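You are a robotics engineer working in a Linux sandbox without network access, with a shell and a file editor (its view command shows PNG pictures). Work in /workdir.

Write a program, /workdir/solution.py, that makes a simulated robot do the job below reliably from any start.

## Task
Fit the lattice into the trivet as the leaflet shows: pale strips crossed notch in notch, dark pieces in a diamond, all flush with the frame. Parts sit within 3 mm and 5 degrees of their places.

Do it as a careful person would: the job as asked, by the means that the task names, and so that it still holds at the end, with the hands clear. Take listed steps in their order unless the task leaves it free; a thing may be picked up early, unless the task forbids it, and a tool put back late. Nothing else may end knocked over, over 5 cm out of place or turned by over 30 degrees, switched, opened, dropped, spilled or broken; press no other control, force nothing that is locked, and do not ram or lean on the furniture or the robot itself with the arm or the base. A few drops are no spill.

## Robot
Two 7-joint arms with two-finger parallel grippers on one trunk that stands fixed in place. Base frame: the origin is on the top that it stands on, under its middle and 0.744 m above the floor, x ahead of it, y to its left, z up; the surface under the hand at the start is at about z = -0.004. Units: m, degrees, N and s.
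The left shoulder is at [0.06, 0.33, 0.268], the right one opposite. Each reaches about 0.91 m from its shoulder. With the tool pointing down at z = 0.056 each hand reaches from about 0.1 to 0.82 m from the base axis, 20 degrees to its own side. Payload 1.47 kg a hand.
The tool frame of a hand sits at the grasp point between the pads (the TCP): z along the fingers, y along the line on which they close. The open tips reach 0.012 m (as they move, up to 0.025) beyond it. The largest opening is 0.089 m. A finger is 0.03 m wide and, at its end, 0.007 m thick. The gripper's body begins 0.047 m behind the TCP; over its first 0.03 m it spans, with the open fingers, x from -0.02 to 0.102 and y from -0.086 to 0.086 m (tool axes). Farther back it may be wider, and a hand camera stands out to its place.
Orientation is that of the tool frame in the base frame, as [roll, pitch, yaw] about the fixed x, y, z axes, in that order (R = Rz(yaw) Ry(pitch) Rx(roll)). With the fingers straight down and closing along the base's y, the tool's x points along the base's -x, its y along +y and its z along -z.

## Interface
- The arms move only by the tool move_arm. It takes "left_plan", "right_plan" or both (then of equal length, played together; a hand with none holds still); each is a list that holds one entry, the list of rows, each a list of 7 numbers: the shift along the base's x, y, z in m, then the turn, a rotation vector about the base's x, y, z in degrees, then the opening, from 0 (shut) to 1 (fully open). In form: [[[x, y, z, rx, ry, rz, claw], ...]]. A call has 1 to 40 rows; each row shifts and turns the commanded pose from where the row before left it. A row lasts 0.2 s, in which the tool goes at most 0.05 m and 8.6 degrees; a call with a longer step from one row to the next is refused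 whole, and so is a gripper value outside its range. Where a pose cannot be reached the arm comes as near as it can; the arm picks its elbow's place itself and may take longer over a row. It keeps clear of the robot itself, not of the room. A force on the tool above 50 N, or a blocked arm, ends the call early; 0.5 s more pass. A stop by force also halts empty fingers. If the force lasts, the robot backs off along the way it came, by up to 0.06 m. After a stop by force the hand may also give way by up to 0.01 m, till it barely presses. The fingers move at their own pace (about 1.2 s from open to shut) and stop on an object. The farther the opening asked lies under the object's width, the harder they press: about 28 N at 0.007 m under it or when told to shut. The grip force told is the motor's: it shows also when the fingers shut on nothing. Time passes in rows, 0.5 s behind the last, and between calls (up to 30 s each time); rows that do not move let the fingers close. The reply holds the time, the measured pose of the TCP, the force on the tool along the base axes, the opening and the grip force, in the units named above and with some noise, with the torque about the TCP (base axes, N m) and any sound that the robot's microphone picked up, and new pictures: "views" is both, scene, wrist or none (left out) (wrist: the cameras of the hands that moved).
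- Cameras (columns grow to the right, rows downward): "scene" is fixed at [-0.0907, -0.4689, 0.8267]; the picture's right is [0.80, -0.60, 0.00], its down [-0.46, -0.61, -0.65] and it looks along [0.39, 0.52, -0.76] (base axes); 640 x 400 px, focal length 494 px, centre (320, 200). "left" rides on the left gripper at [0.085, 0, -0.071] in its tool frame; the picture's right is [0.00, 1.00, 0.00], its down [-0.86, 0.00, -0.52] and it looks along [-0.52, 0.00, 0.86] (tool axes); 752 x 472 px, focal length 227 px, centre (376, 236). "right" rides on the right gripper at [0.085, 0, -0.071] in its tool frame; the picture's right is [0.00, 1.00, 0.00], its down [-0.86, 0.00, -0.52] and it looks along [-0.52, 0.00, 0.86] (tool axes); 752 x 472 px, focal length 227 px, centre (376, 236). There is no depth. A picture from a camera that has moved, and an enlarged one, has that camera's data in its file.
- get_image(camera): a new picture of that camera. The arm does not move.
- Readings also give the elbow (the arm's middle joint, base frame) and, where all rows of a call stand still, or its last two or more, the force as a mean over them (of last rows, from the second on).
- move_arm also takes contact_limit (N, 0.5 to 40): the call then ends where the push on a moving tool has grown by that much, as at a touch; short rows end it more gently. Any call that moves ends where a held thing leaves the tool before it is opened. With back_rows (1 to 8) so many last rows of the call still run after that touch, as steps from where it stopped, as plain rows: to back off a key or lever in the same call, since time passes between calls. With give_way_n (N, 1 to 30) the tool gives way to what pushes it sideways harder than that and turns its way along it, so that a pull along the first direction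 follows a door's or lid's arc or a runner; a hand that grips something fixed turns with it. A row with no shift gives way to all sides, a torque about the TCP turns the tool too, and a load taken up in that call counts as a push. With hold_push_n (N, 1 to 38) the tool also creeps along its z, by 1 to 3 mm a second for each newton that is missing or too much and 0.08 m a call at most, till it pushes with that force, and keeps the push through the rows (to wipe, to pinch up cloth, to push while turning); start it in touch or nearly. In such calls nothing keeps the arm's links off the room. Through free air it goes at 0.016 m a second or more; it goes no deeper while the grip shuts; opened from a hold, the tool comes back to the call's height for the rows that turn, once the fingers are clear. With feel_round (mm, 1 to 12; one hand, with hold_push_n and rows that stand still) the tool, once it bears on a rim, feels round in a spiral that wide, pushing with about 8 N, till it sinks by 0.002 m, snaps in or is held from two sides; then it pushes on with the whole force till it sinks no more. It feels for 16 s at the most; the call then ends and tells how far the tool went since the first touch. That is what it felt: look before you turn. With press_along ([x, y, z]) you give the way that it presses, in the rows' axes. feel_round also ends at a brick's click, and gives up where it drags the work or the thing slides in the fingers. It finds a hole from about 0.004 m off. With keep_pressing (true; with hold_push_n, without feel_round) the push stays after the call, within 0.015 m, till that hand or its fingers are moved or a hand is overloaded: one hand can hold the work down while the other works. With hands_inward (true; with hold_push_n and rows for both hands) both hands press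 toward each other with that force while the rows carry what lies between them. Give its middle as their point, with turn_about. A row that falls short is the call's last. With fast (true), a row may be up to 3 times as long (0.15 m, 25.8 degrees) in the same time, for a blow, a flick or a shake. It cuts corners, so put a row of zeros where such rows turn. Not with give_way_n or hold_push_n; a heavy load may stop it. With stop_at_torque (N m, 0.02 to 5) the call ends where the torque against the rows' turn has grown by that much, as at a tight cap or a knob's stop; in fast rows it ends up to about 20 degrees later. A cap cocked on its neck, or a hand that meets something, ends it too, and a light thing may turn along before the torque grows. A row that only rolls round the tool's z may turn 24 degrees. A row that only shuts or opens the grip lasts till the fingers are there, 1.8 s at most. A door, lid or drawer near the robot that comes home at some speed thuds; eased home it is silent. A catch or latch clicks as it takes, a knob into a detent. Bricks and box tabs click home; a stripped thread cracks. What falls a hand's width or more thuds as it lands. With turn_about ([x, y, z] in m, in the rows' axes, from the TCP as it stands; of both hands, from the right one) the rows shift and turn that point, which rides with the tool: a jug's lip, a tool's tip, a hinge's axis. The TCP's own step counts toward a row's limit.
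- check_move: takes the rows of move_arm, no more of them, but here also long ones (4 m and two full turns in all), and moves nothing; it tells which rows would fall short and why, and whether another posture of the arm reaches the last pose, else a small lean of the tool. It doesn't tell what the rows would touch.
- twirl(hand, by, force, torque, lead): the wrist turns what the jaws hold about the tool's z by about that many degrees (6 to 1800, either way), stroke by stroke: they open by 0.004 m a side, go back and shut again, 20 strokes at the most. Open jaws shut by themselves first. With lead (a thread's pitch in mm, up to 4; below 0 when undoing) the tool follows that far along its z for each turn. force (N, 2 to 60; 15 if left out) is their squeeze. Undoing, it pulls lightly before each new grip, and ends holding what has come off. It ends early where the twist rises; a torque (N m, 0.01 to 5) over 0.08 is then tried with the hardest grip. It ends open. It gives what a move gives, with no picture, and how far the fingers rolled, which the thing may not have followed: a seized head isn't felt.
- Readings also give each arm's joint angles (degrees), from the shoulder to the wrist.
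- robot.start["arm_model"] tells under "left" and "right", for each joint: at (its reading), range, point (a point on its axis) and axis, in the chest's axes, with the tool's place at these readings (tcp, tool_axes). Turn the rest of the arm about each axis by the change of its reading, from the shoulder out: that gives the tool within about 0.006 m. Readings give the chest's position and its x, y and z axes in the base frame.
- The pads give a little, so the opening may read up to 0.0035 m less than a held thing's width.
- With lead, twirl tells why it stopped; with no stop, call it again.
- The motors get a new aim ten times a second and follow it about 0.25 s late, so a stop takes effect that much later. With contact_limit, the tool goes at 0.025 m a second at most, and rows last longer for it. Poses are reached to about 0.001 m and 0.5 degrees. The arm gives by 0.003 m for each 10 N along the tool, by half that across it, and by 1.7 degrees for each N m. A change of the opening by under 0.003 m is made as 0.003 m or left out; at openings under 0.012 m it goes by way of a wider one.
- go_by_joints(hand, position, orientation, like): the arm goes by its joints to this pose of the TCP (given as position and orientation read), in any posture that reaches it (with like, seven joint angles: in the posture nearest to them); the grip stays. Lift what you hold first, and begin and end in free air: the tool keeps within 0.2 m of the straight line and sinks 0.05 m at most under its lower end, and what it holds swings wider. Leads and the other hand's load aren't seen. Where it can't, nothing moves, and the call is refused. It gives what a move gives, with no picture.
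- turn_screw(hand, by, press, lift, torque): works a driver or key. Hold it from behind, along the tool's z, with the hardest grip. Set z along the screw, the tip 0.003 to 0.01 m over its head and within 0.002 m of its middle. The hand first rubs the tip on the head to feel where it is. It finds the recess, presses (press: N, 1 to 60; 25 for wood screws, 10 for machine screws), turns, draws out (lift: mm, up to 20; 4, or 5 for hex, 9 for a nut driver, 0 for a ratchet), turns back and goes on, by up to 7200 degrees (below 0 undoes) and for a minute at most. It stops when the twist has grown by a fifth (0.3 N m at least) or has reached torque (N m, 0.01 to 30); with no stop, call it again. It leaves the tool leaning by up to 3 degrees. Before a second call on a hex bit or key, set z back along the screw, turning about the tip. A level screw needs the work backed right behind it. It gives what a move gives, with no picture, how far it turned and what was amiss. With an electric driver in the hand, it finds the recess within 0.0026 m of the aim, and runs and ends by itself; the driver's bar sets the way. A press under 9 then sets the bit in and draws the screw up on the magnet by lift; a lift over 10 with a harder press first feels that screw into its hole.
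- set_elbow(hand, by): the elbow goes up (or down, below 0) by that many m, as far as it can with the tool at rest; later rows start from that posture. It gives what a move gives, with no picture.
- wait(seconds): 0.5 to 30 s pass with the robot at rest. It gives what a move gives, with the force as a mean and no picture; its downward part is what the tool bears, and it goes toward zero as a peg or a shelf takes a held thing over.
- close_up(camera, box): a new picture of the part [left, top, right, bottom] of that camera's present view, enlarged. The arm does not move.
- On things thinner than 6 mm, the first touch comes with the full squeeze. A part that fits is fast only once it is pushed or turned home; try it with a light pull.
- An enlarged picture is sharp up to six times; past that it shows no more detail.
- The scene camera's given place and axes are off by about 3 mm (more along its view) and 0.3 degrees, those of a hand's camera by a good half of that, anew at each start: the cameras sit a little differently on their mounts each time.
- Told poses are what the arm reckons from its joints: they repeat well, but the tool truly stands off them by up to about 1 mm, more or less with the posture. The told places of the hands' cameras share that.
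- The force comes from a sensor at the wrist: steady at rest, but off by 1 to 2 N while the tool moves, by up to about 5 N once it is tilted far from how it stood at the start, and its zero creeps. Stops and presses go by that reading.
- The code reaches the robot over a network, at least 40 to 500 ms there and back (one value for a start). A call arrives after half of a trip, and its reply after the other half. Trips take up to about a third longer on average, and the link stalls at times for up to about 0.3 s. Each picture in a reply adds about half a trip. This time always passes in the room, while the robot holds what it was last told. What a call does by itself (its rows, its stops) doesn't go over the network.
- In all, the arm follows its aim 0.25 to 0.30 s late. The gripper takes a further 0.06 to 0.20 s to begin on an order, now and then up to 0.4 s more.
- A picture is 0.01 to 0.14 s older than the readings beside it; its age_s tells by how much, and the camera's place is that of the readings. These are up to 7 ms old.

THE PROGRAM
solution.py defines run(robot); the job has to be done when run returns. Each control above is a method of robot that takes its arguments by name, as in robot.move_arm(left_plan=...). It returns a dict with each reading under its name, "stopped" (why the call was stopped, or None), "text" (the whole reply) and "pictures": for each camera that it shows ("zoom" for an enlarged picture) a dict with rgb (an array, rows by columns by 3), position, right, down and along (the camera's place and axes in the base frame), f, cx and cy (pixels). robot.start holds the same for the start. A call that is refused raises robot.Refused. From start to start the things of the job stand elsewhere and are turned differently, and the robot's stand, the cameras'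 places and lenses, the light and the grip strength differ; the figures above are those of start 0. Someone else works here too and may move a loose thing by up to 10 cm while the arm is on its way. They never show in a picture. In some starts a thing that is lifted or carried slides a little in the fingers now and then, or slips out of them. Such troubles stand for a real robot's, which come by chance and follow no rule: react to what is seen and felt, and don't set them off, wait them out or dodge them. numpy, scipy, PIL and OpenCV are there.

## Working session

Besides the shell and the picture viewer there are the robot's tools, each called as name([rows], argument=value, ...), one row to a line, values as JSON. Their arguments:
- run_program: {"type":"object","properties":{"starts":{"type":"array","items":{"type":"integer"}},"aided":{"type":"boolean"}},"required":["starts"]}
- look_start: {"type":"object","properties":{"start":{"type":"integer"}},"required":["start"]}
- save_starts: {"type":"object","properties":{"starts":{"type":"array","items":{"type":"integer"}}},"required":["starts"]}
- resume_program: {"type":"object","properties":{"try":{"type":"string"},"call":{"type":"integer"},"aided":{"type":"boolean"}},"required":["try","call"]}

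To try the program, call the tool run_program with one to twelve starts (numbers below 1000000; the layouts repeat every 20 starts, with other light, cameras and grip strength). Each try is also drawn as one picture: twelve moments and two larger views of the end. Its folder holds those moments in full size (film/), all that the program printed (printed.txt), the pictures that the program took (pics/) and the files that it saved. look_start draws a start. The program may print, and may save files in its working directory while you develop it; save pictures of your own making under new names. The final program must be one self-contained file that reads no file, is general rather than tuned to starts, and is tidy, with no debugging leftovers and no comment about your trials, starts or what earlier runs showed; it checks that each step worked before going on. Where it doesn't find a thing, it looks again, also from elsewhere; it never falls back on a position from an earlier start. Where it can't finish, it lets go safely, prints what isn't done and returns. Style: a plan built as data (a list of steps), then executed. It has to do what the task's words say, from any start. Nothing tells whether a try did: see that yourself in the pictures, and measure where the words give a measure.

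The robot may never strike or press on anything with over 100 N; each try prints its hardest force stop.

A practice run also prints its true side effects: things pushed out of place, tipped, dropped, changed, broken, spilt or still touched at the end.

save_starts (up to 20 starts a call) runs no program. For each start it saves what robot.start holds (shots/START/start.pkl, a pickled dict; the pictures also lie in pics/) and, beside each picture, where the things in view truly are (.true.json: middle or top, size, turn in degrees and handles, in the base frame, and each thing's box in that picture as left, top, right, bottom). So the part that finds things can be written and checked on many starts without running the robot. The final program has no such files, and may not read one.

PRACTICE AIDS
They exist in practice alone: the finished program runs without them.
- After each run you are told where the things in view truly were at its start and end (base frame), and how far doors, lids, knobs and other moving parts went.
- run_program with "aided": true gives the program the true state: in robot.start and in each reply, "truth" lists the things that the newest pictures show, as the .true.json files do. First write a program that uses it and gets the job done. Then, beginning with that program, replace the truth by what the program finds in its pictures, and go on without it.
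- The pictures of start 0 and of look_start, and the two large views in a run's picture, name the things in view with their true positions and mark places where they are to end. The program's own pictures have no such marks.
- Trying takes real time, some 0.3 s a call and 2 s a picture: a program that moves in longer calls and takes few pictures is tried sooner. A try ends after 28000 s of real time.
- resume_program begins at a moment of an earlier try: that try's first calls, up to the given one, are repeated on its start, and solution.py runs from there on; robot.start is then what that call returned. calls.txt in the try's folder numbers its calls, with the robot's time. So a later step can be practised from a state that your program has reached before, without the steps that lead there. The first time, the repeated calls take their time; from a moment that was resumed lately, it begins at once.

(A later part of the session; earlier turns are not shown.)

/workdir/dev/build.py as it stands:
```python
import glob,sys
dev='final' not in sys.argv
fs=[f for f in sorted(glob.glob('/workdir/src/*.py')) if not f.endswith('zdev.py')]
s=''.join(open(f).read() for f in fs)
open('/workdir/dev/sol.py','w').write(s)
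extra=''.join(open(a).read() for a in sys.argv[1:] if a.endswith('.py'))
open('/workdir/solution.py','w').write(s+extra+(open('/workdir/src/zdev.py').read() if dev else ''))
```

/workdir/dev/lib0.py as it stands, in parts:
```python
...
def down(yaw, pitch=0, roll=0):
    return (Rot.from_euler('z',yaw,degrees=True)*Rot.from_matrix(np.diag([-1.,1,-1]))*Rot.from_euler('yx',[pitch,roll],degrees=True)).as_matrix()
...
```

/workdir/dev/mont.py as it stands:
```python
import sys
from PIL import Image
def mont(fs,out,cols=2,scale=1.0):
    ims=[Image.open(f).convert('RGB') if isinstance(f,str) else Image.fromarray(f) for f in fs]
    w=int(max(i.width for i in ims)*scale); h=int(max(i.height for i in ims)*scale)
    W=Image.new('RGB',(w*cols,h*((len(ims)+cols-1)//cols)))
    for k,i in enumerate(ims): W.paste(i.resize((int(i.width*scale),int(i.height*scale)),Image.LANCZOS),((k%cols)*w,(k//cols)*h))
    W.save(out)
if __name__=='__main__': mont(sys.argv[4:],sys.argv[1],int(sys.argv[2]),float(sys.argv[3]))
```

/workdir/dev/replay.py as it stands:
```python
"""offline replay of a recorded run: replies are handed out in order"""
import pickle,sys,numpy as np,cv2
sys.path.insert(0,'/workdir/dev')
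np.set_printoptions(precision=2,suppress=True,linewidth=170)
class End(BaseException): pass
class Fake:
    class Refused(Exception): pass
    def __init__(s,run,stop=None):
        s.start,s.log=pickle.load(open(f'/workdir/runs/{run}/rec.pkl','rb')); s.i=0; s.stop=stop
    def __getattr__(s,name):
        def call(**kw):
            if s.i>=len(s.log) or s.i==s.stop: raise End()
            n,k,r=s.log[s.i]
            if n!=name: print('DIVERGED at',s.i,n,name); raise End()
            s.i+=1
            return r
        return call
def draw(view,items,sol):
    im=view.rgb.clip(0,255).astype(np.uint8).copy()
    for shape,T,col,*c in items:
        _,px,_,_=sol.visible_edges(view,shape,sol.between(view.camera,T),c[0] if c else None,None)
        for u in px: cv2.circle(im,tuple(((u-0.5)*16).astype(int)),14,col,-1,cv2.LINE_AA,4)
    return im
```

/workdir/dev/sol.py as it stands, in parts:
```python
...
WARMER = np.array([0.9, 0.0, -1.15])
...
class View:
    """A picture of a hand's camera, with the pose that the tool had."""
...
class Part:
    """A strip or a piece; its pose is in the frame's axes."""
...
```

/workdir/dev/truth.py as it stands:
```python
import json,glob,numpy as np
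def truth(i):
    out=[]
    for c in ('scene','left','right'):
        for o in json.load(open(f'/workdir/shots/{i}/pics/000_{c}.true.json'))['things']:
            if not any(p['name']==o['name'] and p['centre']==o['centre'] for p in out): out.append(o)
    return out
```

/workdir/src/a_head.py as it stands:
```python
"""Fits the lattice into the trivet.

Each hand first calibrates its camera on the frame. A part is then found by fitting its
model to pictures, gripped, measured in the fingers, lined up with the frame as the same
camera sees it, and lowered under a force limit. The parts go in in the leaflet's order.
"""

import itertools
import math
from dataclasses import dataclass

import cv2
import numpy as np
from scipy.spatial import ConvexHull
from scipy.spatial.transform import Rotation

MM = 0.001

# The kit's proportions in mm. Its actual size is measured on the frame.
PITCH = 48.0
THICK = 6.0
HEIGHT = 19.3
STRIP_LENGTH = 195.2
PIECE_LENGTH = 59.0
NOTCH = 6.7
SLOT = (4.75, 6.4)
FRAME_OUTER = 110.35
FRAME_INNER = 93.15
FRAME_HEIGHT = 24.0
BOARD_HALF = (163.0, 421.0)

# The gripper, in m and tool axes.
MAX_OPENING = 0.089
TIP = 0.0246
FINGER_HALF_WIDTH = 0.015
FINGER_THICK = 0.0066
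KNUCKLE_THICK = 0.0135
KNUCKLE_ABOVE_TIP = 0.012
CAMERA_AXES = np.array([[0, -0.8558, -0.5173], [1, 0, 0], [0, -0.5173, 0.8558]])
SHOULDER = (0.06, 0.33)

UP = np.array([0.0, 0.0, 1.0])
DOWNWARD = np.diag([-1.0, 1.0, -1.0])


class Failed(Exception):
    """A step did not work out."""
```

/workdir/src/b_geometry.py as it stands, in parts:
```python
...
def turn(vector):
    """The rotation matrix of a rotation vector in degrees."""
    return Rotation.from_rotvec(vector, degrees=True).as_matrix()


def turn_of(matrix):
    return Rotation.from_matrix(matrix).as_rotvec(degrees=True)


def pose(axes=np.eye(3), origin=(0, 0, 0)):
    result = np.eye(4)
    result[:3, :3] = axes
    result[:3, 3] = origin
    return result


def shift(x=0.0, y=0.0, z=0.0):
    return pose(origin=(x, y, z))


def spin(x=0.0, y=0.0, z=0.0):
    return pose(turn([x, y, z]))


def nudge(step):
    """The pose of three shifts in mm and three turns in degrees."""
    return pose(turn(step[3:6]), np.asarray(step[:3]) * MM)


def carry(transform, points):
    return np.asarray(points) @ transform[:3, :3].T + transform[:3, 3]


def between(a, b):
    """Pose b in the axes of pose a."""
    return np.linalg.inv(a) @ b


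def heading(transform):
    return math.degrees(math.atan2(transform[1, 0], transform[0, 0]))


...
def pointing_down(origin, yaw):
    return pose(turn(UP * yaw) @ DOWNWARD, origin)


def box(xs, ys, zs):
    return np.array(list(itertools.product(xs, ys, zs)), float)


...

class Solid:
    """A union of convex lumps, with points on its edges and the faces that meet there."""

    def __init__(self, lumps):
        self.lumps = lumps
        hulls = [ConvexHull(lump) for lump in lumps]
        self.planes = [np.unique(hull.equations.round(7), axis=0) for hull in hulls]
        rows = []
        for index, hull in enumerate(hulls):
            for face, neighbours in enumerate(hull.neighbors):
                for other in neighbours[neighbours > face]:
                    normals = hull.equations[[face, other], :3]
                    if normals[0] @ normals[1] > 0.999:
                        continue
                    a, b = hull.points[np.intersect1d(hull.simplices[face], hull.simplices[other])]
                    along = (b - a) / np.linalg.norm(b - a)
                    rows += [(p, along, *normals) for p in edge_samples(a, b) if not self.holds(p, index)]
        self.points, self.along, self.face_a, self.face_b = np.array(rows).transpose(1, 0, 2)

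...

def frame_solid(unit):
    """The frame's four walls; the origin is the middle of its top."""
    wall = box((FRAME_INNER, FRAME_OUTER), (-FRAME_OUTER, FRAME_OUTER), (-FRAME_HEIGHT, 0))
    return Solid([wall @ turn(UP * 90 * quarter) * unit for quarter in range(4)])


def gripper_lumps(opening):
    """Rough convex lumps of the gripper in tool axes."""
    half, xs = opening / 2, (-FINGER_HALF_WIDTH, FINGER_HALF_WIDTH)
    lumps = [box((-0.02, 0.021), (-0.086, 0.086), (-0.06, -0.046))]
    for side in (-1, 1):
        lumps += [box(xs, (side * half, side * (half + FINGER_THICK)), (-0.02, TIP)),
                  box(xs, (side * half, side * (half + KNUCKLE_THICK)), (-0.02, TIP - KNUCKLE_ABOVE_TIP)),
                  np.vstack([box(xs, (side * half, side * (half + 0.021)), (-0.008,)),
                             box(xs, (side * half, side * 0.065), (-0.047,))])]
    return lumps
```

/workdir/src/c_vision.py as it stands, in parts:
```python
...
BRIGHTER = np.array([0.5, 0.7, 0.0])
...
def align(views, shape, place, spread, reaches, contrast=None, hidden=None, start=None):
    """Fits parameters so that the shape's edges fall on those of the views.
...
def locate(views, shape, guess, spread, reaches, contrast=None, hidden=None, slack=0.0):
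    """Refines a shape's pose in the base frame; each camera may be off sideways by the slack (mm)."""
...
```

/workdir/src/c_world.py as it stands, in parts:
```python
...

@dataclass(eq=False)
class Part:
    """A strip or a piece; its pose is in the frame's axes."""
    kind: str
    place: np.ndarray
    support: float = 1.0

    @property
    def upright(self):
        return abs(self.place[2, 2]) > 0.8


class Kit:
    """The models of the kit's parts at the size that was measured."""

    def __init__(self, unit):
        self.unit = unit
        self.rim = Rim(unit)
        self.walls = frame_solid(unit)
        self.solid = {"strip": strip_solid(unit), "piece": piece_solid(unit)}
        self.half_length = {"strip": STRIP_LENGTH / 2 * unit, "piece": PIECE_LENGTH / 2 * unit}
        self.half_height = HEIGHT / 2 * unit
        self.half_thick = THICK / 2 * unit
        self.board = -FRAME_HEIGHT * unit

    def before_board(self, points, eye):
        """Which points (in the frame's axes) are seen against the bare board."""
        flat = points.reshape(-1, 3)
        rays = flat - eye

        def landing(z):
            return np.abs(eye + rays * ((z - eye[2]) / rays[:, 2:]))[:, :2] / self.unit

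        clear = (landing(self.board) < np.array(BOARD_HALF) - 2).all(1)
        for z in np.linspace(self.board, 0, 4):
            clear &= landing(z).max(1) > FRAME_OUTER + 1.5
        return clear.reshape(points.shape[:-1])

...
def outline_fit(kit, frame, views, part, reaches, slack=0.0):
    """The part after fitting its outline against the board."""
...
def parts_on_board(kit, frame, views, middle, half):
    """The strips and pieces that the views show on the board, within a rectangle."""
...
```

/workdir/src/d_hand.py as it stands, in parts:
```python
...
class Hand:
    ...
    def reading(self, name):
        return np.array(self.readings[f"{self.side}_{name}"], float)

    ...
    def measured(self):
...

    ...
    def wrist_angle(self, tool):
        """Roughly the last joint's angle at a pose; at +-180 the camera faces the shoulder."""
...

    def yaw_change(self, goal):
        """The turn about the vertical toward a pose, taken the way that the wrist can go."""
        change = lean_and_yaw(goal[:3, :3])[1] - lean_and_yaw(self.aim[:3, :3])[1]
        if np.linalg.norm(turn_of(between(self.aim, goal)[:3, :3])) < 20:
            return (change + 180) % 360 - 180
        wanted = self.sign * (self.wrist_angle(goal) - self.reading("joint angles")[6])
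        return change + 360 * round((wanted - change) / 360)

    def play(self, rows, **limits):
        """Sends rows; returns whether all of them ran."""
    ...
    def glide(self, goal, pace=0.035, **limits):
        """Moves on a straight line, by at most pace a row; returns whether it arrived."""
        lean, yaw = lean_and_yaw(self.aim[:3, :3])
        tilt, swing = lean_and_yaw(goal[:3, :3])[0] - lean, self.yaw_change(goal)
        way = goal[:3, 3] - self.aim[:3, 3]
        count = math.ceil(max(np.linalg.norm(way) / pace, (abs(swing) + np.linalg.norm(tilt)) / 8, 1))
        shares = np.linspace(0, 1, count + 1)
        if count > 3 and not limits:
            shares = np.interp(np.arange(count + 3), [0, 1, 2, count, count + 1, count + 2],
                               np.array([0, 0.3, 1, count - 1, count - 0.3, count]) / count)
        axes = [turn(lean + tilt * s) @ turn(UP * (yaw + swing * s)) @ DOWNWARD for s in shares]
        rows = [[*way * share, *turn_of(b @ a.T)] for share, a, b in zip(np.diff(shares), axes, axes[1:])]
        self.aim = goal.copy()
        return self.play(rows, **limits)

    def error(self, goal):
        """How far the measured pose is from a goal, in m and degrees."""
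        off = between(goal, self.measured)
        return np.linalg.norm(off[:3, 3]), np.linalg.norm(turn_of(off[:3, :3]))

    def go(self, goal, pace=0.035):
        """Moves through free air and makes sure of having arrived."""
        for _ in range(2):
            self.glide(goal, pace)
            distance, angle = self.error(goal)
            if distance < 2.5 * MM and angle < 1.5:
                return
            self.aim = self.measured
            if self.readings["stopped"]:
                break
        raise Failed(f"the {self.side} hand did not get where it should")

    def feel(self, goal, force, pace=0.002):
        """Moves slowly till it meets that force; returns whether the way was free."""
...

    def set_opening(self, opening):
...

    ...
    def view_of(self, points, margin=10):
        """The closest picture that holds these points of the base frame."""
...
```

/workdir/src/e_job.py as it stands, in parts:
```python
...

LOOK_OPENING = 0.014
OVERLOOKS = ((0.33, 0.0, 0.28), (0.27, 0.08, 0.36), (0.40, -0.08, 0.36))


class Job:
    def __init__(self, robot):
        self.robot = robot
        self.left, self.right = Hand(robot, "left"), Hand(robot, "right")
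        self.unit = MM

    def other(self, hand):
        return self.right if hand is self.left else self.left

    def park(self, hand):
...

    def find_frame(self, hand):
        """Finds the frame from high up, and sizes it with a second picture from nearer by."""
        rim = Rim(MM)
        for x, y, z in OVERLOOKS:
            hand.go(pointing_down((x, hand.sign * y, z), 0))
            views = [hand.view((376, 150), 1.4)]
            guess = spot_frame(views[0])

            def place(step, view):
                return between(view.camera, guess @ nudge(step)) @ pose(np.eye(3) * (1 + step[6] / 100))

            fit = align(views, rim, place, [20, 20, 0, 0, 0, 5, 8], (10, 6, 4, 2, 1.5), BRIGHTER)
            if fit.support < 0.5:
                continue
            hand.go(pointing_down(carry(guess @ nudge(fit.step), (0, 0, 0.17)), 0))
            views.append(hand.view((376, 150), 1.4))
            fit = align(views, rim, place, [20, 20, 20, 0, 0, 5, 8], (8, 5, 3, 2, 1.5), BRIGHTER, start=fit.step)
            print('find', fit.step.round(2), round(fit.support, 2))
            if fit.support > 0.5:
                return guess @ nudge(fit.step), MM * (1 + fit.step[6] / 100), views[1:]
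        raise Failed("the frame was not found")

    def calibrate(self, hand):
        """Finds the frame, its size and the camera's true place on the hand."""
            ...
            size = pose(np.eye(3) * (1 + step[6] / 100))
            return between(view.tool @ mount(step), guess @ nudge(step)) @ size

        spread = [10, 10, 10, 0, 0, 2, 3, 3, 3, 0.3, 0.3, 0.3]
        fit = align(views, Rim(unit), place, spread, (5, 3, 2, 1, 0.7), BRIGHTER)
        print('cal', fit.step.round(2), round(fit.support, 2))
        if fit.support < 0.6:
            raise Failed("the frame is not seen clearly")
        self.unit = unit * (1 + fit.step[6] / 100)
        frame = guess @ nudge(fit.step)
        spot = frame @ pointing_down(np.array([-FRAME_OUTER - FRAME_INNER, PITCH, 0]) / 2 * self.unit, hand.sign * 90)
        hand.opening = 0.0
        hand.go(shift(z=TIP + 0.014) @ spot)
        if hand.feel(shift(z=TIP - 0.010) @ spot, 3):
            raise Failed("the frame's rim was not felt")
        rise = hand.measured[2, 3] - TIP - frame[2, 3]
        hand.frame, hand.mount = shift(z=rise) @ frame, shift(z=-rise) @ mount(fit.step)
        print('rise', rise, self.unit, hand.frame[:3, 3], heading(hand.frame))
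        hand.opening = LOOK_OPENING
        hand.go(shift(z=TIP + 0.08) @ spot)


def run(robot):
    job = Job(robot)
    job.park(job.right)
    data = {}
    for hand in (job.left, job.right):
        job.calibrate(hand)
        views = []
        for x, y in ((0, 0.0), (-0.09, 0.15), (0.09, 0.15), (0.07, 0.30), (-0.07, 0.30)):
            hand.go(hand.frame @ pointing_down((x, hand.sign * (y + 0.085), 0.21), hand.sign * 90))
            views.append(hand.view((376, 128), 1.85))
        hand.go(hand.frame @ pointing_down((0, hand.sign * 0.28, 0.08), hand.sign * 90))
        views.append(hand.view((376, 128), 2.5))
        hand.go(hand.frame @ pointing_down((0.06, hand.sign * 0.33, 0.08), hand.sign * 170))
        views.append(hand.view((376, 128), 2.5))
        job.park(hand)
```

```bash
cd /workdir && python3 - <<'E'
s=open('src/d_hand.py').read()
old=s[s.index("        self.aim = goal.copy()\n        return self.play"):s.index("    def error(")]
new='''        start, self.aim = self.aim, goal.copy()
        arrived = self.play(rows, **limits)
        if not arrived and "as much as was asked" in self.readings["stopped"]:
            share = (self.measured - start)[:3, 3] @ way / (way @ way)
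            self.aim = pose(goal[:3, :3], start[:3, 3] + way * share)
        return arrived

'''
s=s.replace(old,new)
s=s.replace('''            if distance < 2.5 * MM and angle < 1.5:
                return
''','''            if distance < 2.5 * MM and angle < 1.5:
                self.aim = goal @ nudge(step_of(between(goal, self.measured)) / 5)
                return
''')
open('src/d_hand.py','w').write(s)

s=open('src/b_geometry.py').read()
s=s.replace('''def carry(transform''','''def step_of(transform):
    return np.concatenate([transform[:3, 3] / MM, turn_of(transform[:3, :3])])


def carry(transform''')
s=s.replace('''class Solid:''','''def planes_of(lump):
    return np.unique(ConvexHull(lump).equations.round(7), axis=0)


class Solid:''')
s=s.replace("        self.planes = [np.unique(hull.equations.round(7), axis=0) for hull in hulls]\n","        self.planes = [planes_of(lump) for lump in lumps]\n")
s+='''

@functools.cache
def gripper_planes(opening):
    return [planes_of(lump) for lump in gripper_lumps(opening)]


def clearance(tool, opening, points):
    """About how far the nearest of the points stays from the gripper."""
    local = carry(np.linalg.inv(tool), points)
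    local = local[np.abs(local).max(1) < 0.1]
    return min((local @ planes[:, :3].T + planes[:, 3]).max(1).min(initial=1.0) for planes in gripper_planes(opening))
'''
old=s[s.index("def frame_solid"):s.index("def gripper_lumps")]
s=s.replace(old,'''def frame_points(unit):
    """Points on top of the frame's walls and of the blocks that hold its corners."""
    wall = box(np.linspace(FRAME_INNER, FRAME_OUTER, 5), np.linspace(-FRAME_OUTER, FRAME_OUTER, 60), (0,))
    corner = np.linspace(FRAME_OUTER - 32, FRAME_OUTER + 18, 12)
    block = box(corner, corner, (BLOCK_HEIGHT - FRAME_HEIGHT,))
    side = np.vstack([wall, block[block.max(1) > FRAME_OUTER]]) * unit
    return np.vstack([side @ turn(UP * 90 * quarter) for quarter in range(4)])


''')
open('src/b_geometry.py','w').write(s)
s=open('src/a_head.py').read().replace("import itertools","import functools\nimport itertools").replace("BOARD_HALF","BLOCK_HEIGHT = 11.0\nBOARD_HALF")
open('src/a_head.py','w').write(s)
s=open('src/c_world.py').read().replace("self.walls = frame_solid(unit)","self.walls = frame_points(unit)")
open('src/c_world.py','w').write(s)

s=open('src/e_job.py').read()
s=s[:s.index("def run(robot):")].rstrip()+"\n"
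s=s.replace('''LOOK_OPENING = 0.014
''','''LOOK_OPENING = 0.014
TRAVEL_HEIGHT = 0.065
SURVEY = ((0.07, 0.0), (-0.07, 0.0), (-0.09, 0.15), (0.09, 0.15), (0.07, 0.30), (-0.07, 0.30))
''').replace('''class Job:
''','''@dataclass(eq=False)
class Step:
    """One part to be fitted, with its seat in the frame (mm of the kit's proportions, degrees)."""
    name: str
    kind: str
    x: float
    y: float
    yaw: float
    notches: int = 0


def make_plan():
    """The leaflet's steps: lower strips, upper strips, then the diamond's left and right half."""
    lines = (PITCH, 0, -PITCH)
    plan = [Step(f"lower strip {n}", "strip", x, 0, 90, notches=1) for n, x in enumerate(lines, 1)]
    plan += [Step(f"upper strip {n}", "strip", 0, -y, 0, notches=-1) for n, y in enumerate(lines, 1)]
    near, far = PITCH / 2, (PITCH + THICK / 2 + FRAME_INNER) / 2
    cells = ((far, near), (near, far), (-near, far), (-far, near))
    for half, side in (("left", 1), ("right", -1)):
        plan += [Step(f"{half} piece {n}", "piece", x, side * y, -45 * side * np.sign(x))
                 for n, (x, y) in enumerate(cells, 1)]
    return plan


@dataclass
class Grip:
    """A tool pose in a part's axes, and the opening with which the fingers come down."""
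    tool: np.ndarray
    opening: float
    cost: float


class Job:
''').replace("        self.unit = MM\n","        self.kit = None\n        self.parts = []\n        self.done = []\n")
s=s.replace("return guess @ nudge(fit.step), MM * (1 + fit.step[6] / 100), views[1:]","return guess @ nudge(fit.step), MM * (1 + fit.step[6] / 100), views")
s=s.replace("        self.unit = unit * (1 + fit.step[6] / 100)\n","        unit *= 1 + fit.step[6] / 100\n        self.kit = Kit((unit + self.kit.unit) / 2 if self.kit else unit)\n").replace("/ 2 * self.unit, hand.sign * 90)","/ 2 * unit, hand.sign * 90)").replace("rise, self.unit,","rise, unit,")
s+='''
    def clear_of_leaflet(self, tool):
        """How far the hand stays from the leaflet, which leans back behind the board."""
        corners = carry(tool, np.vstack([box((-0.03, 0.03), (-0.07, 0.07), (-0.047, -0.15)),
                                         box((0.105,), (-0.03, 0.03), (-0.05, -0.12))]))
        limit = BOARD_HALF[0] * self.kit.unit + 0.02 + 0.48 * (corners[:, 2] - self.kit.board)
        return (limit - corners[:, 0])[np.abs(corners[:, 1]) < 0.25].min(initial=1.0)

    def travel(self, hand, goal):
        """Goes to a pose in the frame's axes, above the parts, and turns only well clear of the leaflet."""
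        start, end = between(hand.frame, hand.aim), goal.copy()
        stops = []
        for stop in (start, end):
            stop[2, 3] = max(stop[2, 3], TRAVEL_HEIGHT)
            back = stop.copy()
            if abs(hand.yaw_change(hand.frame @ goal)) > 10:
                back[0, 3] = min(back[0, 3], 0.075)
            stops.append((stop, back))
        for stop in (*stops[0], *stops[1][::-1], goal):
            if np.abs(step_of(between(hand.aim, hand.frame @ stop))).max() > 1:
                hand.go(hand.frame @ stop)

    def survey(self, hand):
        """Looks over the hand's half of the board and notes the loose parts there."""
        views = []
        for x, y in SURVEY:
            self.travel(hand, pointing_down((x, hand.sign * (y + 0.085), 0.21), hand.sign * 90))
            views.append(hand.view((376, 128), 1.85))
        found = parts_on_board(self.kit, hand.frame, views, (0, hand.sign * 0.195), (0.18, 0.245))
        print('survey', [(p.kind[0], (p.place[:3, 3] * 1e3).round().tolist(), round(p.place[2, 2]), round(p.support, 2)) for p in found])
        self.parts = found + [part for part in self.parts if hand.sign * part.place[1, 3] < -0.05]

    def obstacles(self, but=None):
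        others = [carry(part.place, self.kit.solid[part.kind].points) for part in self.parts if part is not but]
        seated = [carry(self.seat(step), self.kit.solid[step.kind].points) for step in self.done]
        return np.vstack([self.kit.walls, *others, *seated])

    def seat(self, step):
        place = shift(step.x * self.kit.unit, step.y * self.kit.unit, -self.kit.half_height) @ spin(z=step.yaw)
        return place @ spin(x=180) if step.notches < 0 else place

    def best_grip(self, hand, part):
        """The grip on a standing part that keeps best clear of everything."""
        kit, obstacles = self.kit, self.obstacles(but=part)
        upward = spin(x=180 * (part.place[2, 2] < 0))
        if part.kind == "strip":
            offsets, depths = {PITCH / 2: 0, -PITCH / 2: 2}, {12: 0, 9: 1, 6.5: 3}
        else:
            offsets, depths = {0: 0, 7: 3, -7: 3, 14: 6, -14: 6}, {8: 0, 6.5: 2}
        grips = []
        for yaw, offset, depth, opening in itertools.product((0, 180), offsets, depths, (LOOK_OPENING, 0.012)):
            grip = upward @ pointing_down((0, 0, kit.half_height - depth * MM + TIP), yaw) @ shift(offset * kit.unit)
            tool = part.place @ grip
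            cost = offsets[offset] + depths[depth] + (opening < LOOK_OPENING)
            cost += 4 * max(0, 2.5 - clearance(tool, opening, obstacles) / MM)
            cost += max(0, 10 - self.clear_of_leaflet(tool) / MM) / 2
            cost += hand.strain(hand.frame @ tool)
            grips.append(Grip(grip, opening, cost))
        return min(grips, key=lambda grip: grip.cost)

    def sight(self, hand, part, grip):
        """Hovers over a part and measures its place anew."""
        hand.opening = grip.opening
        self.travel(hand, shift(z=0.075) @ part.place @ grip.tool)
        view = hand.view_of(carry(hand.frame @ part.place, self.kit.solid[part.kind].points), margin=25)
        seen = outline_fit(self.kit, hand.frame, [view], part, (6, 4, 3, 2, 1.5))
        print('sight', step_of(between(part.place, seen.place)).round(1), round(seen.support, 2), 'cost', round(grip.cost, 1))
        if seen.support < 0.7:
            raise Failed("the part is no longer where it was")
        part.place = seen.place

    def pick(self, hand, part, grip):
        """Takes a part; returns its pose in the tool's axes."""
        self.sight(hand, part, grip)
        tool = hand.frame @ part.place @ grip.tool
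        hand.go(shift(z=0.02) @ tool)
        if not hand.feel(tool, 4, pace=0.004):
            short = hand.measured[2, 3] - tool[2, 3]
            print('pick touched', short)
            if short > 3 * MM:
                raise Failed("the fingers met something on the way down")
            hand.glide(shift(z=1.5 * MM) @ hand.aim)
        hand.set_opening(0.0)
        print('grip', hand.width, hand.reading('contact_force'))
        if not 0.004 < hand.width < 0.0075:
            raise Failed("the fingers did not close on the part")
        held = between(hand.measured, hand.frame @ part.place)
        hand.loaded = True
        self.parts.remove(part)
        hand.go(shift(z=0.03) @ hand.aim, pace=0.01)
        return held

    def measure_held(self, view, kind, held):
        """The pose of the held part in the tool's axes, as the hand's camera sees it."""
        middle = shift(z=TIP - 0.005)
        spread = [4, 0.5, 3, 0.1, 3, 0.3]
        found, fit = locate([view], Posed(self.kit.solid[kind], between(middle, held)), view.tool @ middle, spread, (4, 3, 2, 1, 0.7))
        print('held', fit.step.round(2), round(fit.support, 2))
        return between(view.tool, found) @ between(middle, held)

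    def measure_frame(self, hand, view):
        frame, fit = locate([view], self.kit.rim, hand.frame, [2, 2, 0.5, 0.05, 0.05, 1], (3, 2, 1, 0.7), BRIGHTER)
        print('frame', fit.step.round(2), round(fit.support, 2))
        return frame

    def best_seat(self, hand, step, held):
        """The seat, turned end for end or upside down as suits the hand and the part allows."""
        flips = (0, 180) if step.kind == "piece" else (0,)
        seats = [self.seat(step) @ spin(z=yaw) @ spin(x=flip) for yaw in (0, 180) for flip in flips]
        tools = [seat @ np.linalg.inv(held) for seat in seats]
        costs = [hand.strain(hand.frame @ tool) + 100 * (tool[2, 2] > 0) for tool in tools]
        return seats[int(np.argmin(costs))]

    def insert(self, hand, step, held):
        """Lines the held part up with its seat and lowers it as far as the fingers have room."""
        kit = self.kit
        seat = self.best_seat(hand, step, held)
        above = shift(z=2 * kit.half_height)
        for attempt in range(4):
            self.travel(hand, shift(z=0.006) @ above @ seat @ np.linalg.inv(held)) if attempt == 0 else hand.go(shift(z=0.008) @ entry)
            view = hand.view((376, 200), 1.3)
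            held = self.measure_held(view, step.kind, held)
            frame = self.measure_frame(hand, view)
            tool = seat @ np.linalg.inv(held)
            entry = frame @ above @ tool
            hand.go(shift(z=0.002) @ entry)
            print('entry error', step_of(between(shift(z=0.002) @ frame @ above @ seat, hand.measured @ held)).round(2))
            if clearance(tool, LOOK_OPENING, self.obstacles()) < 2 * MM:
                tool = shift(z=TIP + 1.5 * MM - tool[2, 3]) @ tool
            else:
                tool = shift(z=-MM) @ tool
            free = hand.feel(frame @ tool, 10)
            depth = entry[2, 3] - hand.measured[2, 3]
            print('lowered', free, round(depth * 1e3, 1), hand.reading('contact_force'), step_of(between(frame @ seat, hand.measured @ held)).round(2))
            if depth > 0.004:
                hand.loaded = False
                hand.set_opening(LOOK_OPENING)
                hand.go(pose(hand.aim[:3, :3], [*hand.aim[:2, 3], frame[2, 3] + TIP + 0.016]), pace=0.01)
                return frame, seat
        raise Failed("the part does not go into its seat")

    def press(self, hand, step, frame, seat):
        """Presses a part home with the shut fingers and feels whether it is flush."""
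        axis = heading(seat)
        yaw = min((axis, axis + 180), key=lambda yaw: abs(hand.yaw_change(frame @ pointing_down(seat[:3, 3], yaw))))
        hand.opening = 0.0
        for along in ((-1.5, 1.5) if step.kind == "strip" else (0,)):
            x, y, _ = carry(seat, (along * PITCH * self.kit.unit, 0, 0))
            spot = frame @ pointing_down((x, y, TIP), yaw)
            hand.go(shift(z=0.016) @ spot)
            free = hand.feel(shift(z=-0.008) @ spot, 12)
            proud = hand.measured[2, 3] - spot[2, 3]
            print('pressed', free, round(proud * 1e3, 2), hand.reading('contact_force'))
            hand.go(shift(z=0.016) @ spot)

    def fit(self, step):
        hand = self.left if step.kind == "strip" else self.right
        if hand.frame is None:
            self.park(self.other(hand))
            self.calibrate(hand)
            self.survey(hand)
        choices = [part for part in self.parts if part.kind == step.kind and part.upright
                   and step.notches in (0, np.sign(part.place[2, 2]))]
        if not choices:
            raise Failed("no part")
        part, grip = min(((part, self.best_grip(hand, part)) for part in choices),
                         key=lambda pair: pair[1].cost + 5 * np.linalg.norm(pair[0].place[:2, 3]))
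        held = self.pick(hand, part, grip)
        frame, seat = self.insert(hand, step, held)
        self.press(hand, step, frame, seat)
        self.done.append(step)


def run(robot):
    job = Job(robot)
    for step in make_plan():
        print('=====', step.name)
        try:
            job.fit(step)
        except Failed as trouble:
            print("not done:", step.name, trouble)
            break
    job.park(job.right)
    job.park(job.left)
'''
s=s.replace('''        found, fit = locate([view], Posed(self.kit.solid[kind], between(middle, held)), view.tool @ middle, spread, (4, 3, 2, 1, 0.7))
        print('held', fit.step.round(2), round(fit.support, 2))
        return between(view.tool, found) @ between(middle, held)
''','''
        def moved(step):
            return middle @ nudge(step) @ between(middle, held)

        fit = align([view], self.kit.solid[kind], lambda step, _: between(view.hand.mount, moved(step)),
                    spread, (3, 2, 1.5, 1, 0.7))
        print('held', fit.step.round(2), round(fit.support, 2))
        return moved(fit.step)
''')
open('src/e_job.py','w').write(s)

s=open('src/d_hand.py').read()
s=s.replace('''    def yaw_change(self, goal):''','''    def strain(self, tool):
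        """A cost that rises as the wrist nears its limit or the camera nears the arm's own base."""
        camera = carry(tool, (0.1, 0, -0.08))
        gap = math.hypot(camera[0] - SHOULDER[0], self.sign * camera[1] - SHOULDER[1])
        return abs(self.wrist_angle(tool)) / 200 + max(0, abs(self.wrist_angle(tool)) - 140) + max(0, 0.16 - gap) / MM

    def yaw_change(self, goal):''')
open('src/d_hand.py','w').write(s)
E
python3 dev/build.py && python3 -c "import sys; sys.path.insert(0,'dev'); import sol; print(len(sol.make_plan()))"
```

```text
14
```

run_program(starts=[0])

```text
start 0: the program ran to its end; ended at 201 s after 118 calls; force stops 0; side effects: none; picture: runs/010_start0/film.png
truly, at the start (base frame, m): notched strip middle [0.307, 0.185, 0.019], turned 1.0 degrees; notched strip middle [0.305, 0.281, 0.019], turned 1.0 degrees; notched strip middle [0.306, 0.217, 0.019], turned 1.0 degrees; notched strip middle [0.304, 0.314, 0.019], turned 1.0 degrees; notched strip middle [0.306, 0.249, 0.019], turned 1.0 degrees; notched strip middle [0.303, 0.346, 0.019], turned 1.0 degrees; pointed piece middle [0.273, -0.16, 0.019], turned 1.0 degrees; pointed piece middle [0.238, -0.126, 0.017], turned -1.0 degrees; pointed piece middle [0.314, -0.218, 0.017], turned -79.0 degrees; pointed piece middle [0.319, -0.325, 0.017], turned 156.0 degrees; pointed piece middle [0.421, -0.111, 0.017], turned -174.0 degrees; pointed piece middle [0.42, -0.187, 0.017], turned -144.0 degrees; pointed piece middle [0.369, -0.237, 0.019], turned 1.0 degrees; pointed piece middle [0.461, -0.284, 0.017], turned -24.0 degrees; lattice trivet leaflet middle [0.592, 0.001, 0.129], turned -87.0 degrees; lattice frame middle [0.311, 0.02, 0.019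], turned -89.0 degrees
truly, at the end (base frame, m): notched strip middle [0.358, 0.021, 0.022], turned -89.0 degrees; notched strip middle [0.312, -0.027, 0.022], turned 1.0 degrees; notched strip middle [0.311, 0.02, 0.022], turned -89.0 degrees; notched strip middle [0.305, 0.314, 0.019], turned 1.0 degrees; notched strip middle [0.264, 0.019, 0.022], turned -89.0 degrees; notched strip middle [0.303, 0.346, 0.019], turned 1.0 degrees; pointed piece middle [0.273, -0.16, 0.019], turned 1.0 degrees; pointed piece middle [0.238, -0.126, 0.017], turned -1.0 degrees; pointed piece middle [0.314, -0.218, 0.017], turned -79.0 degrees; pointed piece middle [0.319, -0.325, 0.017], turned 156.0 degrees; pointed piece middle [0.421, -0.111, 0.017], turned -174.0 degrees; pointed piece middle [0.42, -0.187, 0.017], turned -144.0 degrees; pointed piece middle [0.369, -0.237, 0.019], turned 1.0 degrees; pointed piece middle [0.461, -0.284, 0.017], turned -24.0 degrees
```

```bash
cd /workdir && cat runs/010_start0/out.txt
```

```text
[0] ===== lower strip 1
[5] find [-1.67 -2.3   9.45  0.   -0.   -1.67 -1.49] 1.0
[11] cal [ 1.73 -1.29  0.3   0.   -0.   -0.37 -0.21 -2.44 -0.59  0.02  0.12  0.38] 0.99
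[13] rise -0.0032492833609243134 0.0009830060572657553 [0.31120989 0.02036693 0.0305    ] 0.9652939929724982
[26] survey [('s', [-2.0, 262.0, -13.0], -1, np.float64(1.0)), ('s', [-2.0, 230.0, -13.0], 1, np.float64(0.99)), ('s', [-2.0, 327.0, -13.0], -1, np.float64(0.98)), ('s', [-2.0, 294.0, -13.0], -1, np.float64(0.98)), ('s', [-1.0, 198.0, -13.0], 1, np.float64(0.97)), ('s', [-1.0, 166.0, -13.0], 1, np.float64(0.95))]
[28] sight [-0.7 -0.8  0.1  0.   0.2  0.1] 1.0 cost 0.1
[31] grip 0.0056 [ 0.4 -0.7  0.4]
[36] held [ 0.27 -0.12 -0.38  0.01  0.1   0.32] 0.74
[36] frame [-0.1   0.16 -0.38  0.07 -0.04 -0.  ] 0.95
[37] entry error [-0.51  0.38  0.45 -0.04  0.02 -0.17]
[38] lowered True 18.9 [-0.6  0.1  2.6] [ 0.25  0.01  0.08 -0.04 -0.08 -0.07]
[42] pressed False 0.16 [ 0.1 -0.3  0.6]
[45] pressed False 0.14 [-0.1  0.8  1.5]
[46] ===== lower strip 2
[49] sight [-0.7 -0.9  0.1  0.   0.2 -0. ] 1.0 cost 0.1
[52] grip 0.0056 [ 0.1 -0.7  0.2]
[57] held [ 0.1   0.19 -0.28  0.    0.4   0.41] 0.76
[57] frame [-0.14 -0.2  -0.1   0.08 -0.06 -0.01] 0.94
[58] entry error [-0.21  0.26 -0.7   0.18  0.07 -0.01]
[59] lowered True 17.8 [-1.2  1.4  5.2] [ 0.07  0.2   1.34  0.07  0.47 -0.01]
[63] pressed False -0.0 [0.5 0.  0.9]
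[66] pressed False 0.01 [0.5 0.2 1. ]
[67] ===== lower strip 3
[70] sight [ 0.1 -0.3  0.1  0.   0.3  0.1] 1.0 cost 0.1
[73] grip 0.0056 [ 0.4 -0.3  0.3]
[78] held [ 0.04 -0.07 -0.63  0.01  0.35  0.24] 0.75
[78] frame [ 0.02 -0.45  0.15  0.08 -0.07 -0.04] 0.94
[79] entry error [ 0.17 -0.3  -0.32  0.2  -0.01  0.09]
[80] lowered True 19.3 [-0.4  0.8  2.2] [ 0.74  0.07 -0.38  0.2  -0.11  0.09]
[84] pressed False -0.19 [0.3 0.6 1.1]
[87] pressed False -0.2 [0.2 0.7 1.1]
[88] ===== upper strip 1
[91] sight [ 0.1  0.4 -0.1  0.  -0.5  0. ] 1.0 cost 0.1
[94] grip 0.0056 [0.  1.  0.1]
[99] held [ 0.83  0.6  -5.51  0.01 -0.57  0.39] 0.83
[99] frame [ 0.28 -0.12  0.09  0.08  0.06 -0.03] 0.85
[100] entry error [ 0.12  0.07  0.7  -0.11  0.33 -0.14]
[101] lowered False 14.2 [0.5 0.2 0.9] [ 0.11  0.02 -4.71 -0.02  0.23 -0.04]
[105] pressed False -0.3 [0.  0.6 0.5]
[108] pressed False -0.36 [0.5 0.1 1.1]
[109] ===== upper strip 2
[112] sight [-0.6  0.3 -0.1  0.  -0.4 -0. ] 0.97 cost 0.0
[115] grip 0.0056 [ 0.1 -0.7  0.2]
[116] STOPPED stopped in row 3 (left hand): the held thing left the tool; the commanded pose is now the measured one
[116] not done: upper strip 2 the part slipped out of the fingers
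```

View /workdir/runs/010_start0/film.png

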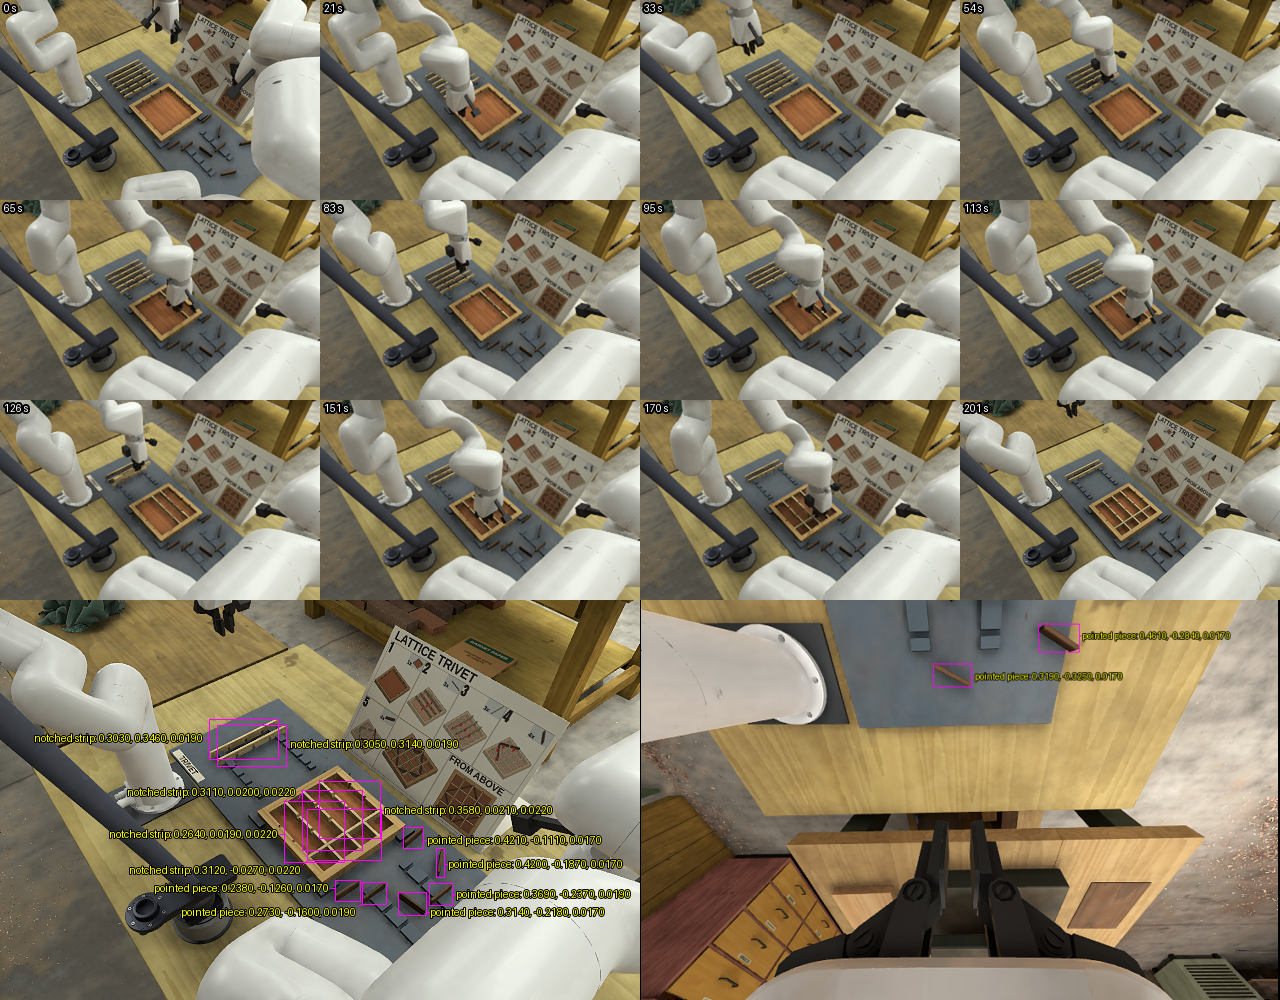

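```bash
cd /workdir && python3 - <<'E'
import pickle
s,log=pickle.load(open('runs/010_start0/rec.pkl','rb'))
for i in (93,94,100,113,114,115):
    n,k,r=log[i]; print(i+1,n,len(k['left_plan'][0]),r['t'],r['left_position'],r['left_grip_width'],r['left_gripper_force'],r['left_contact_force'],r['stopped'], [x for x in r['text'].split('\n') if 'sound' in x or 'heard' in x])
print(log[115][2]['text'])
E
P=runs/010_start0/pics; python3 dev/mont.py /tmp/m.png 2 1.0 $P/036_zoom.png $P/099_zoom.png $P/091_zoom.png $P/078_zoom.png
```

```text
94 move_arm 1 159.6 [0.328, 0.2817, 0.04] 0.0056 27.1 [0.0, 1.0, 0.1] None []
95 move_arm 3 161.0 [0.3278, 0.2819, 0.0695] 0.0056 27.3 [0.0, 0.2, 0.0] None []
101 move_arm 11 170.3 [0.3348, -0.0264, 0.0425] 0.0056 26.9 [0.5, 0.2, 0.9] stopped in row 11 (left hand): the force on the tool changed by as much as was asked; the commanded pose now lies on the row's line, as far along as the tool got []
114 move_arm 5 192.7 [0.3271, 0.3146, 0.0398] 0.014 0.1 [-0.1, 0.5, 0.4] None []
115 move_arm 1 194.2 [0.327, 0.3145, 0.0397] 0.0056 27.6 [0.1, -0.7, 0.2] None []
116 move_arm 3 195.9 [0.327, 0.3152, 0.0699] 0.0 22.7 [-0.2, 0.3, 0.6] stopped in row 3 (left hand): the held thing left the tool; the commanded pose is now the measured one []
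t: 195.9
left_position: [0.327, 0.3152, 0.0699]
left_orientation: [-179.9, 0.2, 1.0]
left_contact_force: [-0.2, 0.3, 0.6]
left_wrist_torque: [-0.06, -0.03, 0.01]
left_grip_width: 0.0
left_gripper_force: 22.7
left_joint angles: [16.1, -22.7, -15.4, 168.4, -10.6, 34.3, 11.6]
left_elbow: [0.0, 0.362, 0.5582]
right_position: [0.3294, -0.4205, 0.2796]
right_orientation: [-180.0, -0.1, 89.9]
right_contact_force: [-0.2, 0.3, -0.1]
right_wrist_torque: [-0.05, -0.04, -0.01]
right_grip_width: 0.0136
right_gripper_force: 0.0
right_joint angles: [24.9, -47.4, -31.3, 140.9, -22.6, 82.5, -84.3]
right_elbow: [-0.096, -0.4329, 0.499]
left joints allow a turn about the tool's z of: [220.0, -210.0]
chest position: [0.0001, -0.0, 0.2678]
chest axes: [[1.0, 0.0, 0.0], [0.0, 1.0, 0.0], [0.0, 0.0, 1.0]]
stopped in row 3 (left hand): the held thing left the tool; the commanded pose is now the measured oneTraceback (most recent call last):
  File "/workdir/dev/mont.py", line 9, in <module>
    if __name__=='__main__': mont(sys.argv[4:],sys.argv[1],int(sys.argv[2]),float(sys.argv[3]))
                             ~~~~^^^^^^^^^^^^^^^^^^^^^^^^^^^^^^^^^^^^^^^^^^^^^^^^^^^^^^^^^^^^^^
  File "/workdir/dev/mont.py", line 4, in mont
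    ims=[Image.open(f).convert('RGB') if isinstance(f,str) else Image.fromarray(f) for f in fs]
         ~~~~~~~~~~^^^
    fp = builtins.open(filename, "rb")
FileNotFoundError: [Errno 2] No such file or directory: 'runs/010_start0/pics/036_zoom.png'
```

View /tmp/m.png

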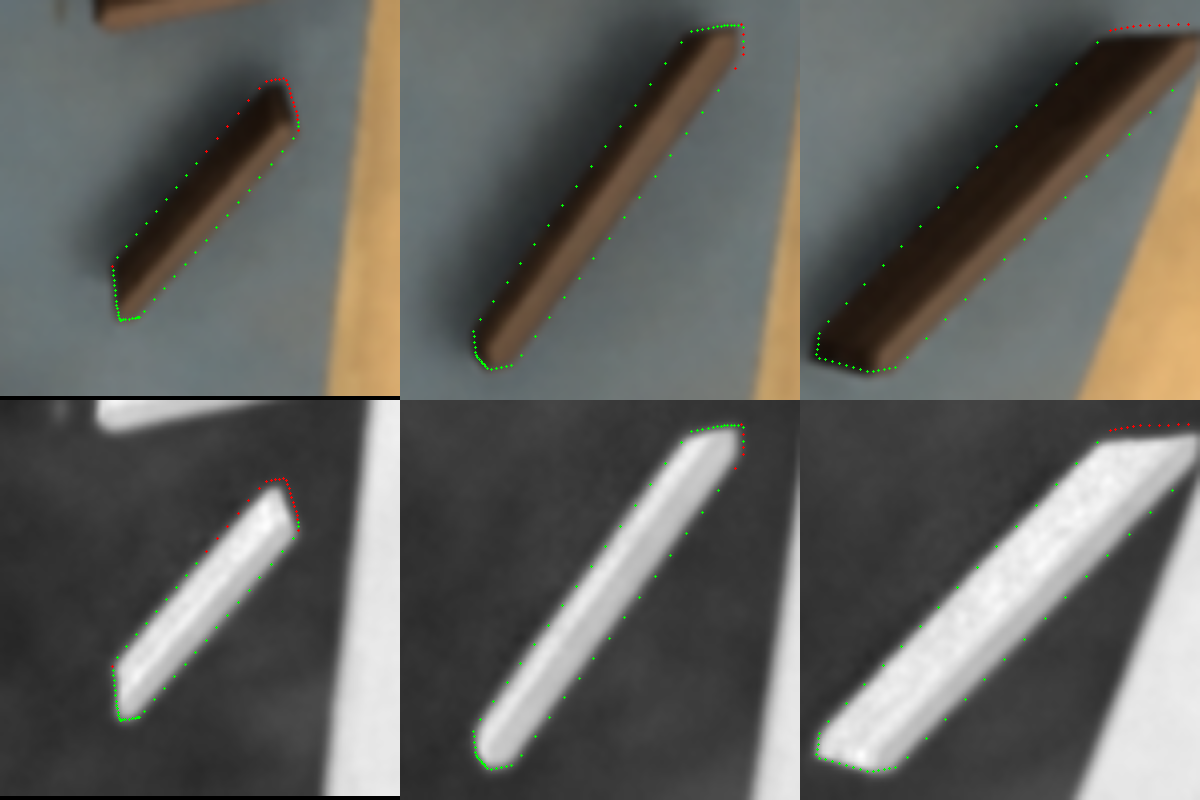

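```bash
cd /workdir && cat > src/zdev.py <<'E'

import pickle as _pickle, builtins as _b, time as _time, traceback as _tb
class _Recorder:
    def __init__(self, robot):
        self._robot, self.start, self.Refused, self.log = robot, robot.start, robot.Refused, []
    def __getattr__(self, name):
        def call(**kw):
            try:
                reply = getattr(self._robot, name)(**kw)
            except self.Refused as e:
                self.log.append((name, kw, ('refused', str(e)))); print('REFUSED', name, e); raise
            self.log.append((name, kw, reply))
            if reply.get('stopped') and 'as much as was asked' not in reply['stopped']: print('STOPPED', reply['stopped'])
            return reply
        return call
_run = run
def run(robot):
    rec = _Recorder(robot); out = open('out.txt', 'w'); cases = []
    globals()['print'] = lambda *a, **k: _b.print(f'[{len(rec.log)}]', *a, file=out, flush=True)
    init = View.__init__
    def new_init(self, picture, hand):
        init(self, picture, hand); self.index = len(rec.log) - 1; self.width = hand.width
    View.__init__ = new_init
    def plain(a):
        if isinstance(a, View): return ('view', a.index, a.width, a.hand.side)
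        if isinstance(a, Hand): return ('hand', a.side)
        if isinstance(a, Job): return ('job', [plain(p) for p in a.parts], [s.name for s in a.done])
        if isinstance(a, Kit): return ('kit',)
        if isinstance(a, Part): return ('part', a.kind, a.place.copy(), a.support)
        if isinstance(a, Step): return ('step', a.name)
        if isinstance(a, list): return [plain(x) for x in a]
        return a if isinstance(a, (np.ndarray, str, float, int, tuple, type(None))) else None
    jobs = []
    job_init = Job.__init__
    def new_job(self, robot): job_init(self, robot); jobs.append(self)
    Job.__init__ = new_job
    def wrap(owner, name):
        old = getattr(owner, name, None) if owner else globals().get(name)
        if old is None: return
        def new(*a):
            j = jobs[0]
            cases.append((name, len(rec.log), [plain(x) for x in a], j.kit.unit, {h.side: (h.frame, h.mount, h.told_camera) for h in (j.left, j.right)}))
            return old(*a)
        setattr(owner, name, new) if owner else globals().__setitem__(name, new)
    for name in ('held_pose', 'parts_on_board', 'frame_pose', 'closer_fit', 'parts_astray', 'part_astray', 'seen_in_seat'): wrap(None, name)
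    for name in ('measure_held', 'measure_frame'): wrap(Job, name)
    try:
        _run(rec)
    except BaseException:
        print(_tb.format_exc()); raise
    finally:
        _pickle.dump((rec.start, rec.log), open('rec.pkl', 'wb')); _pickle.dump(cases, open('cases.pkl', 'wb')); out.close()
E
cat > dev/cases.py <<'E'
"""rebuilds the recorded arguments of vision calls: for call, args in cases(run, name)"""
import pickle,sys,types,glob,numpy as np,cv2
sys.path.insert(0,'/workdir/dev')
import sol
from replay import draw
from mont import mont
from truth import truth
def cases(run,name):
    start,log=pickle.load(open(f'/workdir/runs/{run}/rec.pkl','rb')); kits={}
    steps={s.name:s for s in sol.make_plan()}
    for n,call,args,unit,hands in pickle.load(open(f'/workdir/runs/{run}/cases.pkl','rb')):
        if n!=name: continue
        if unit not in kits: kits[unit]=sol.Kit(unit)
        H={s:types.SimpleNamespace(side=s,sign=1 if s=='left' else -1,frame=f,mount=m,told_camera=t,width=0) for s,(f,m,t) in hands.items()}
        def real(a):
            if isinstance(a,list): return [real(x) for x in a]
            if not isinstance(a,tuple) or not a or not isinstance(a[0],str): return a
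            if a[0]=='view':
                H[a[3]].width=a[2]; v=sol.View(log[a[1]][2]['pictures']['zoom'],H[a[3]]); v.raw=log[a[1]][2]['pictures']['zoom']['rgb']; return v
            if a[0]=='hand': return H[a[1]]
            if a[0]=='kit': return kits[unit]
            if a[0]=='part': return sol.Part(*a[1:])
            if a[0]=='step': return steps[a[1]]
            if a[0]=='job':
                j=sol.Job.__new__(sol.Job); j.kit=kits[unit]; j.parts=real(a[1]); j.done=[steps[x] for x in a[2]]; j.left,j.right=H['left'],H['right']; return j
        yield call,[real(a) for a in args]
E
python3 - <<'E'
import pickle,sys
sys.path.insert(0,'/workdir/dev'); from mont import mont
s,log=pickle.load(open('/workdir/runs/010_start0/rec.pkl','rb'))
mont([log[i-1][2]['pictures']['zoom']['rgb'] for i in (36,99,91,78)],'/tmp/m.png',2)
E
```

```text
(no output)
```

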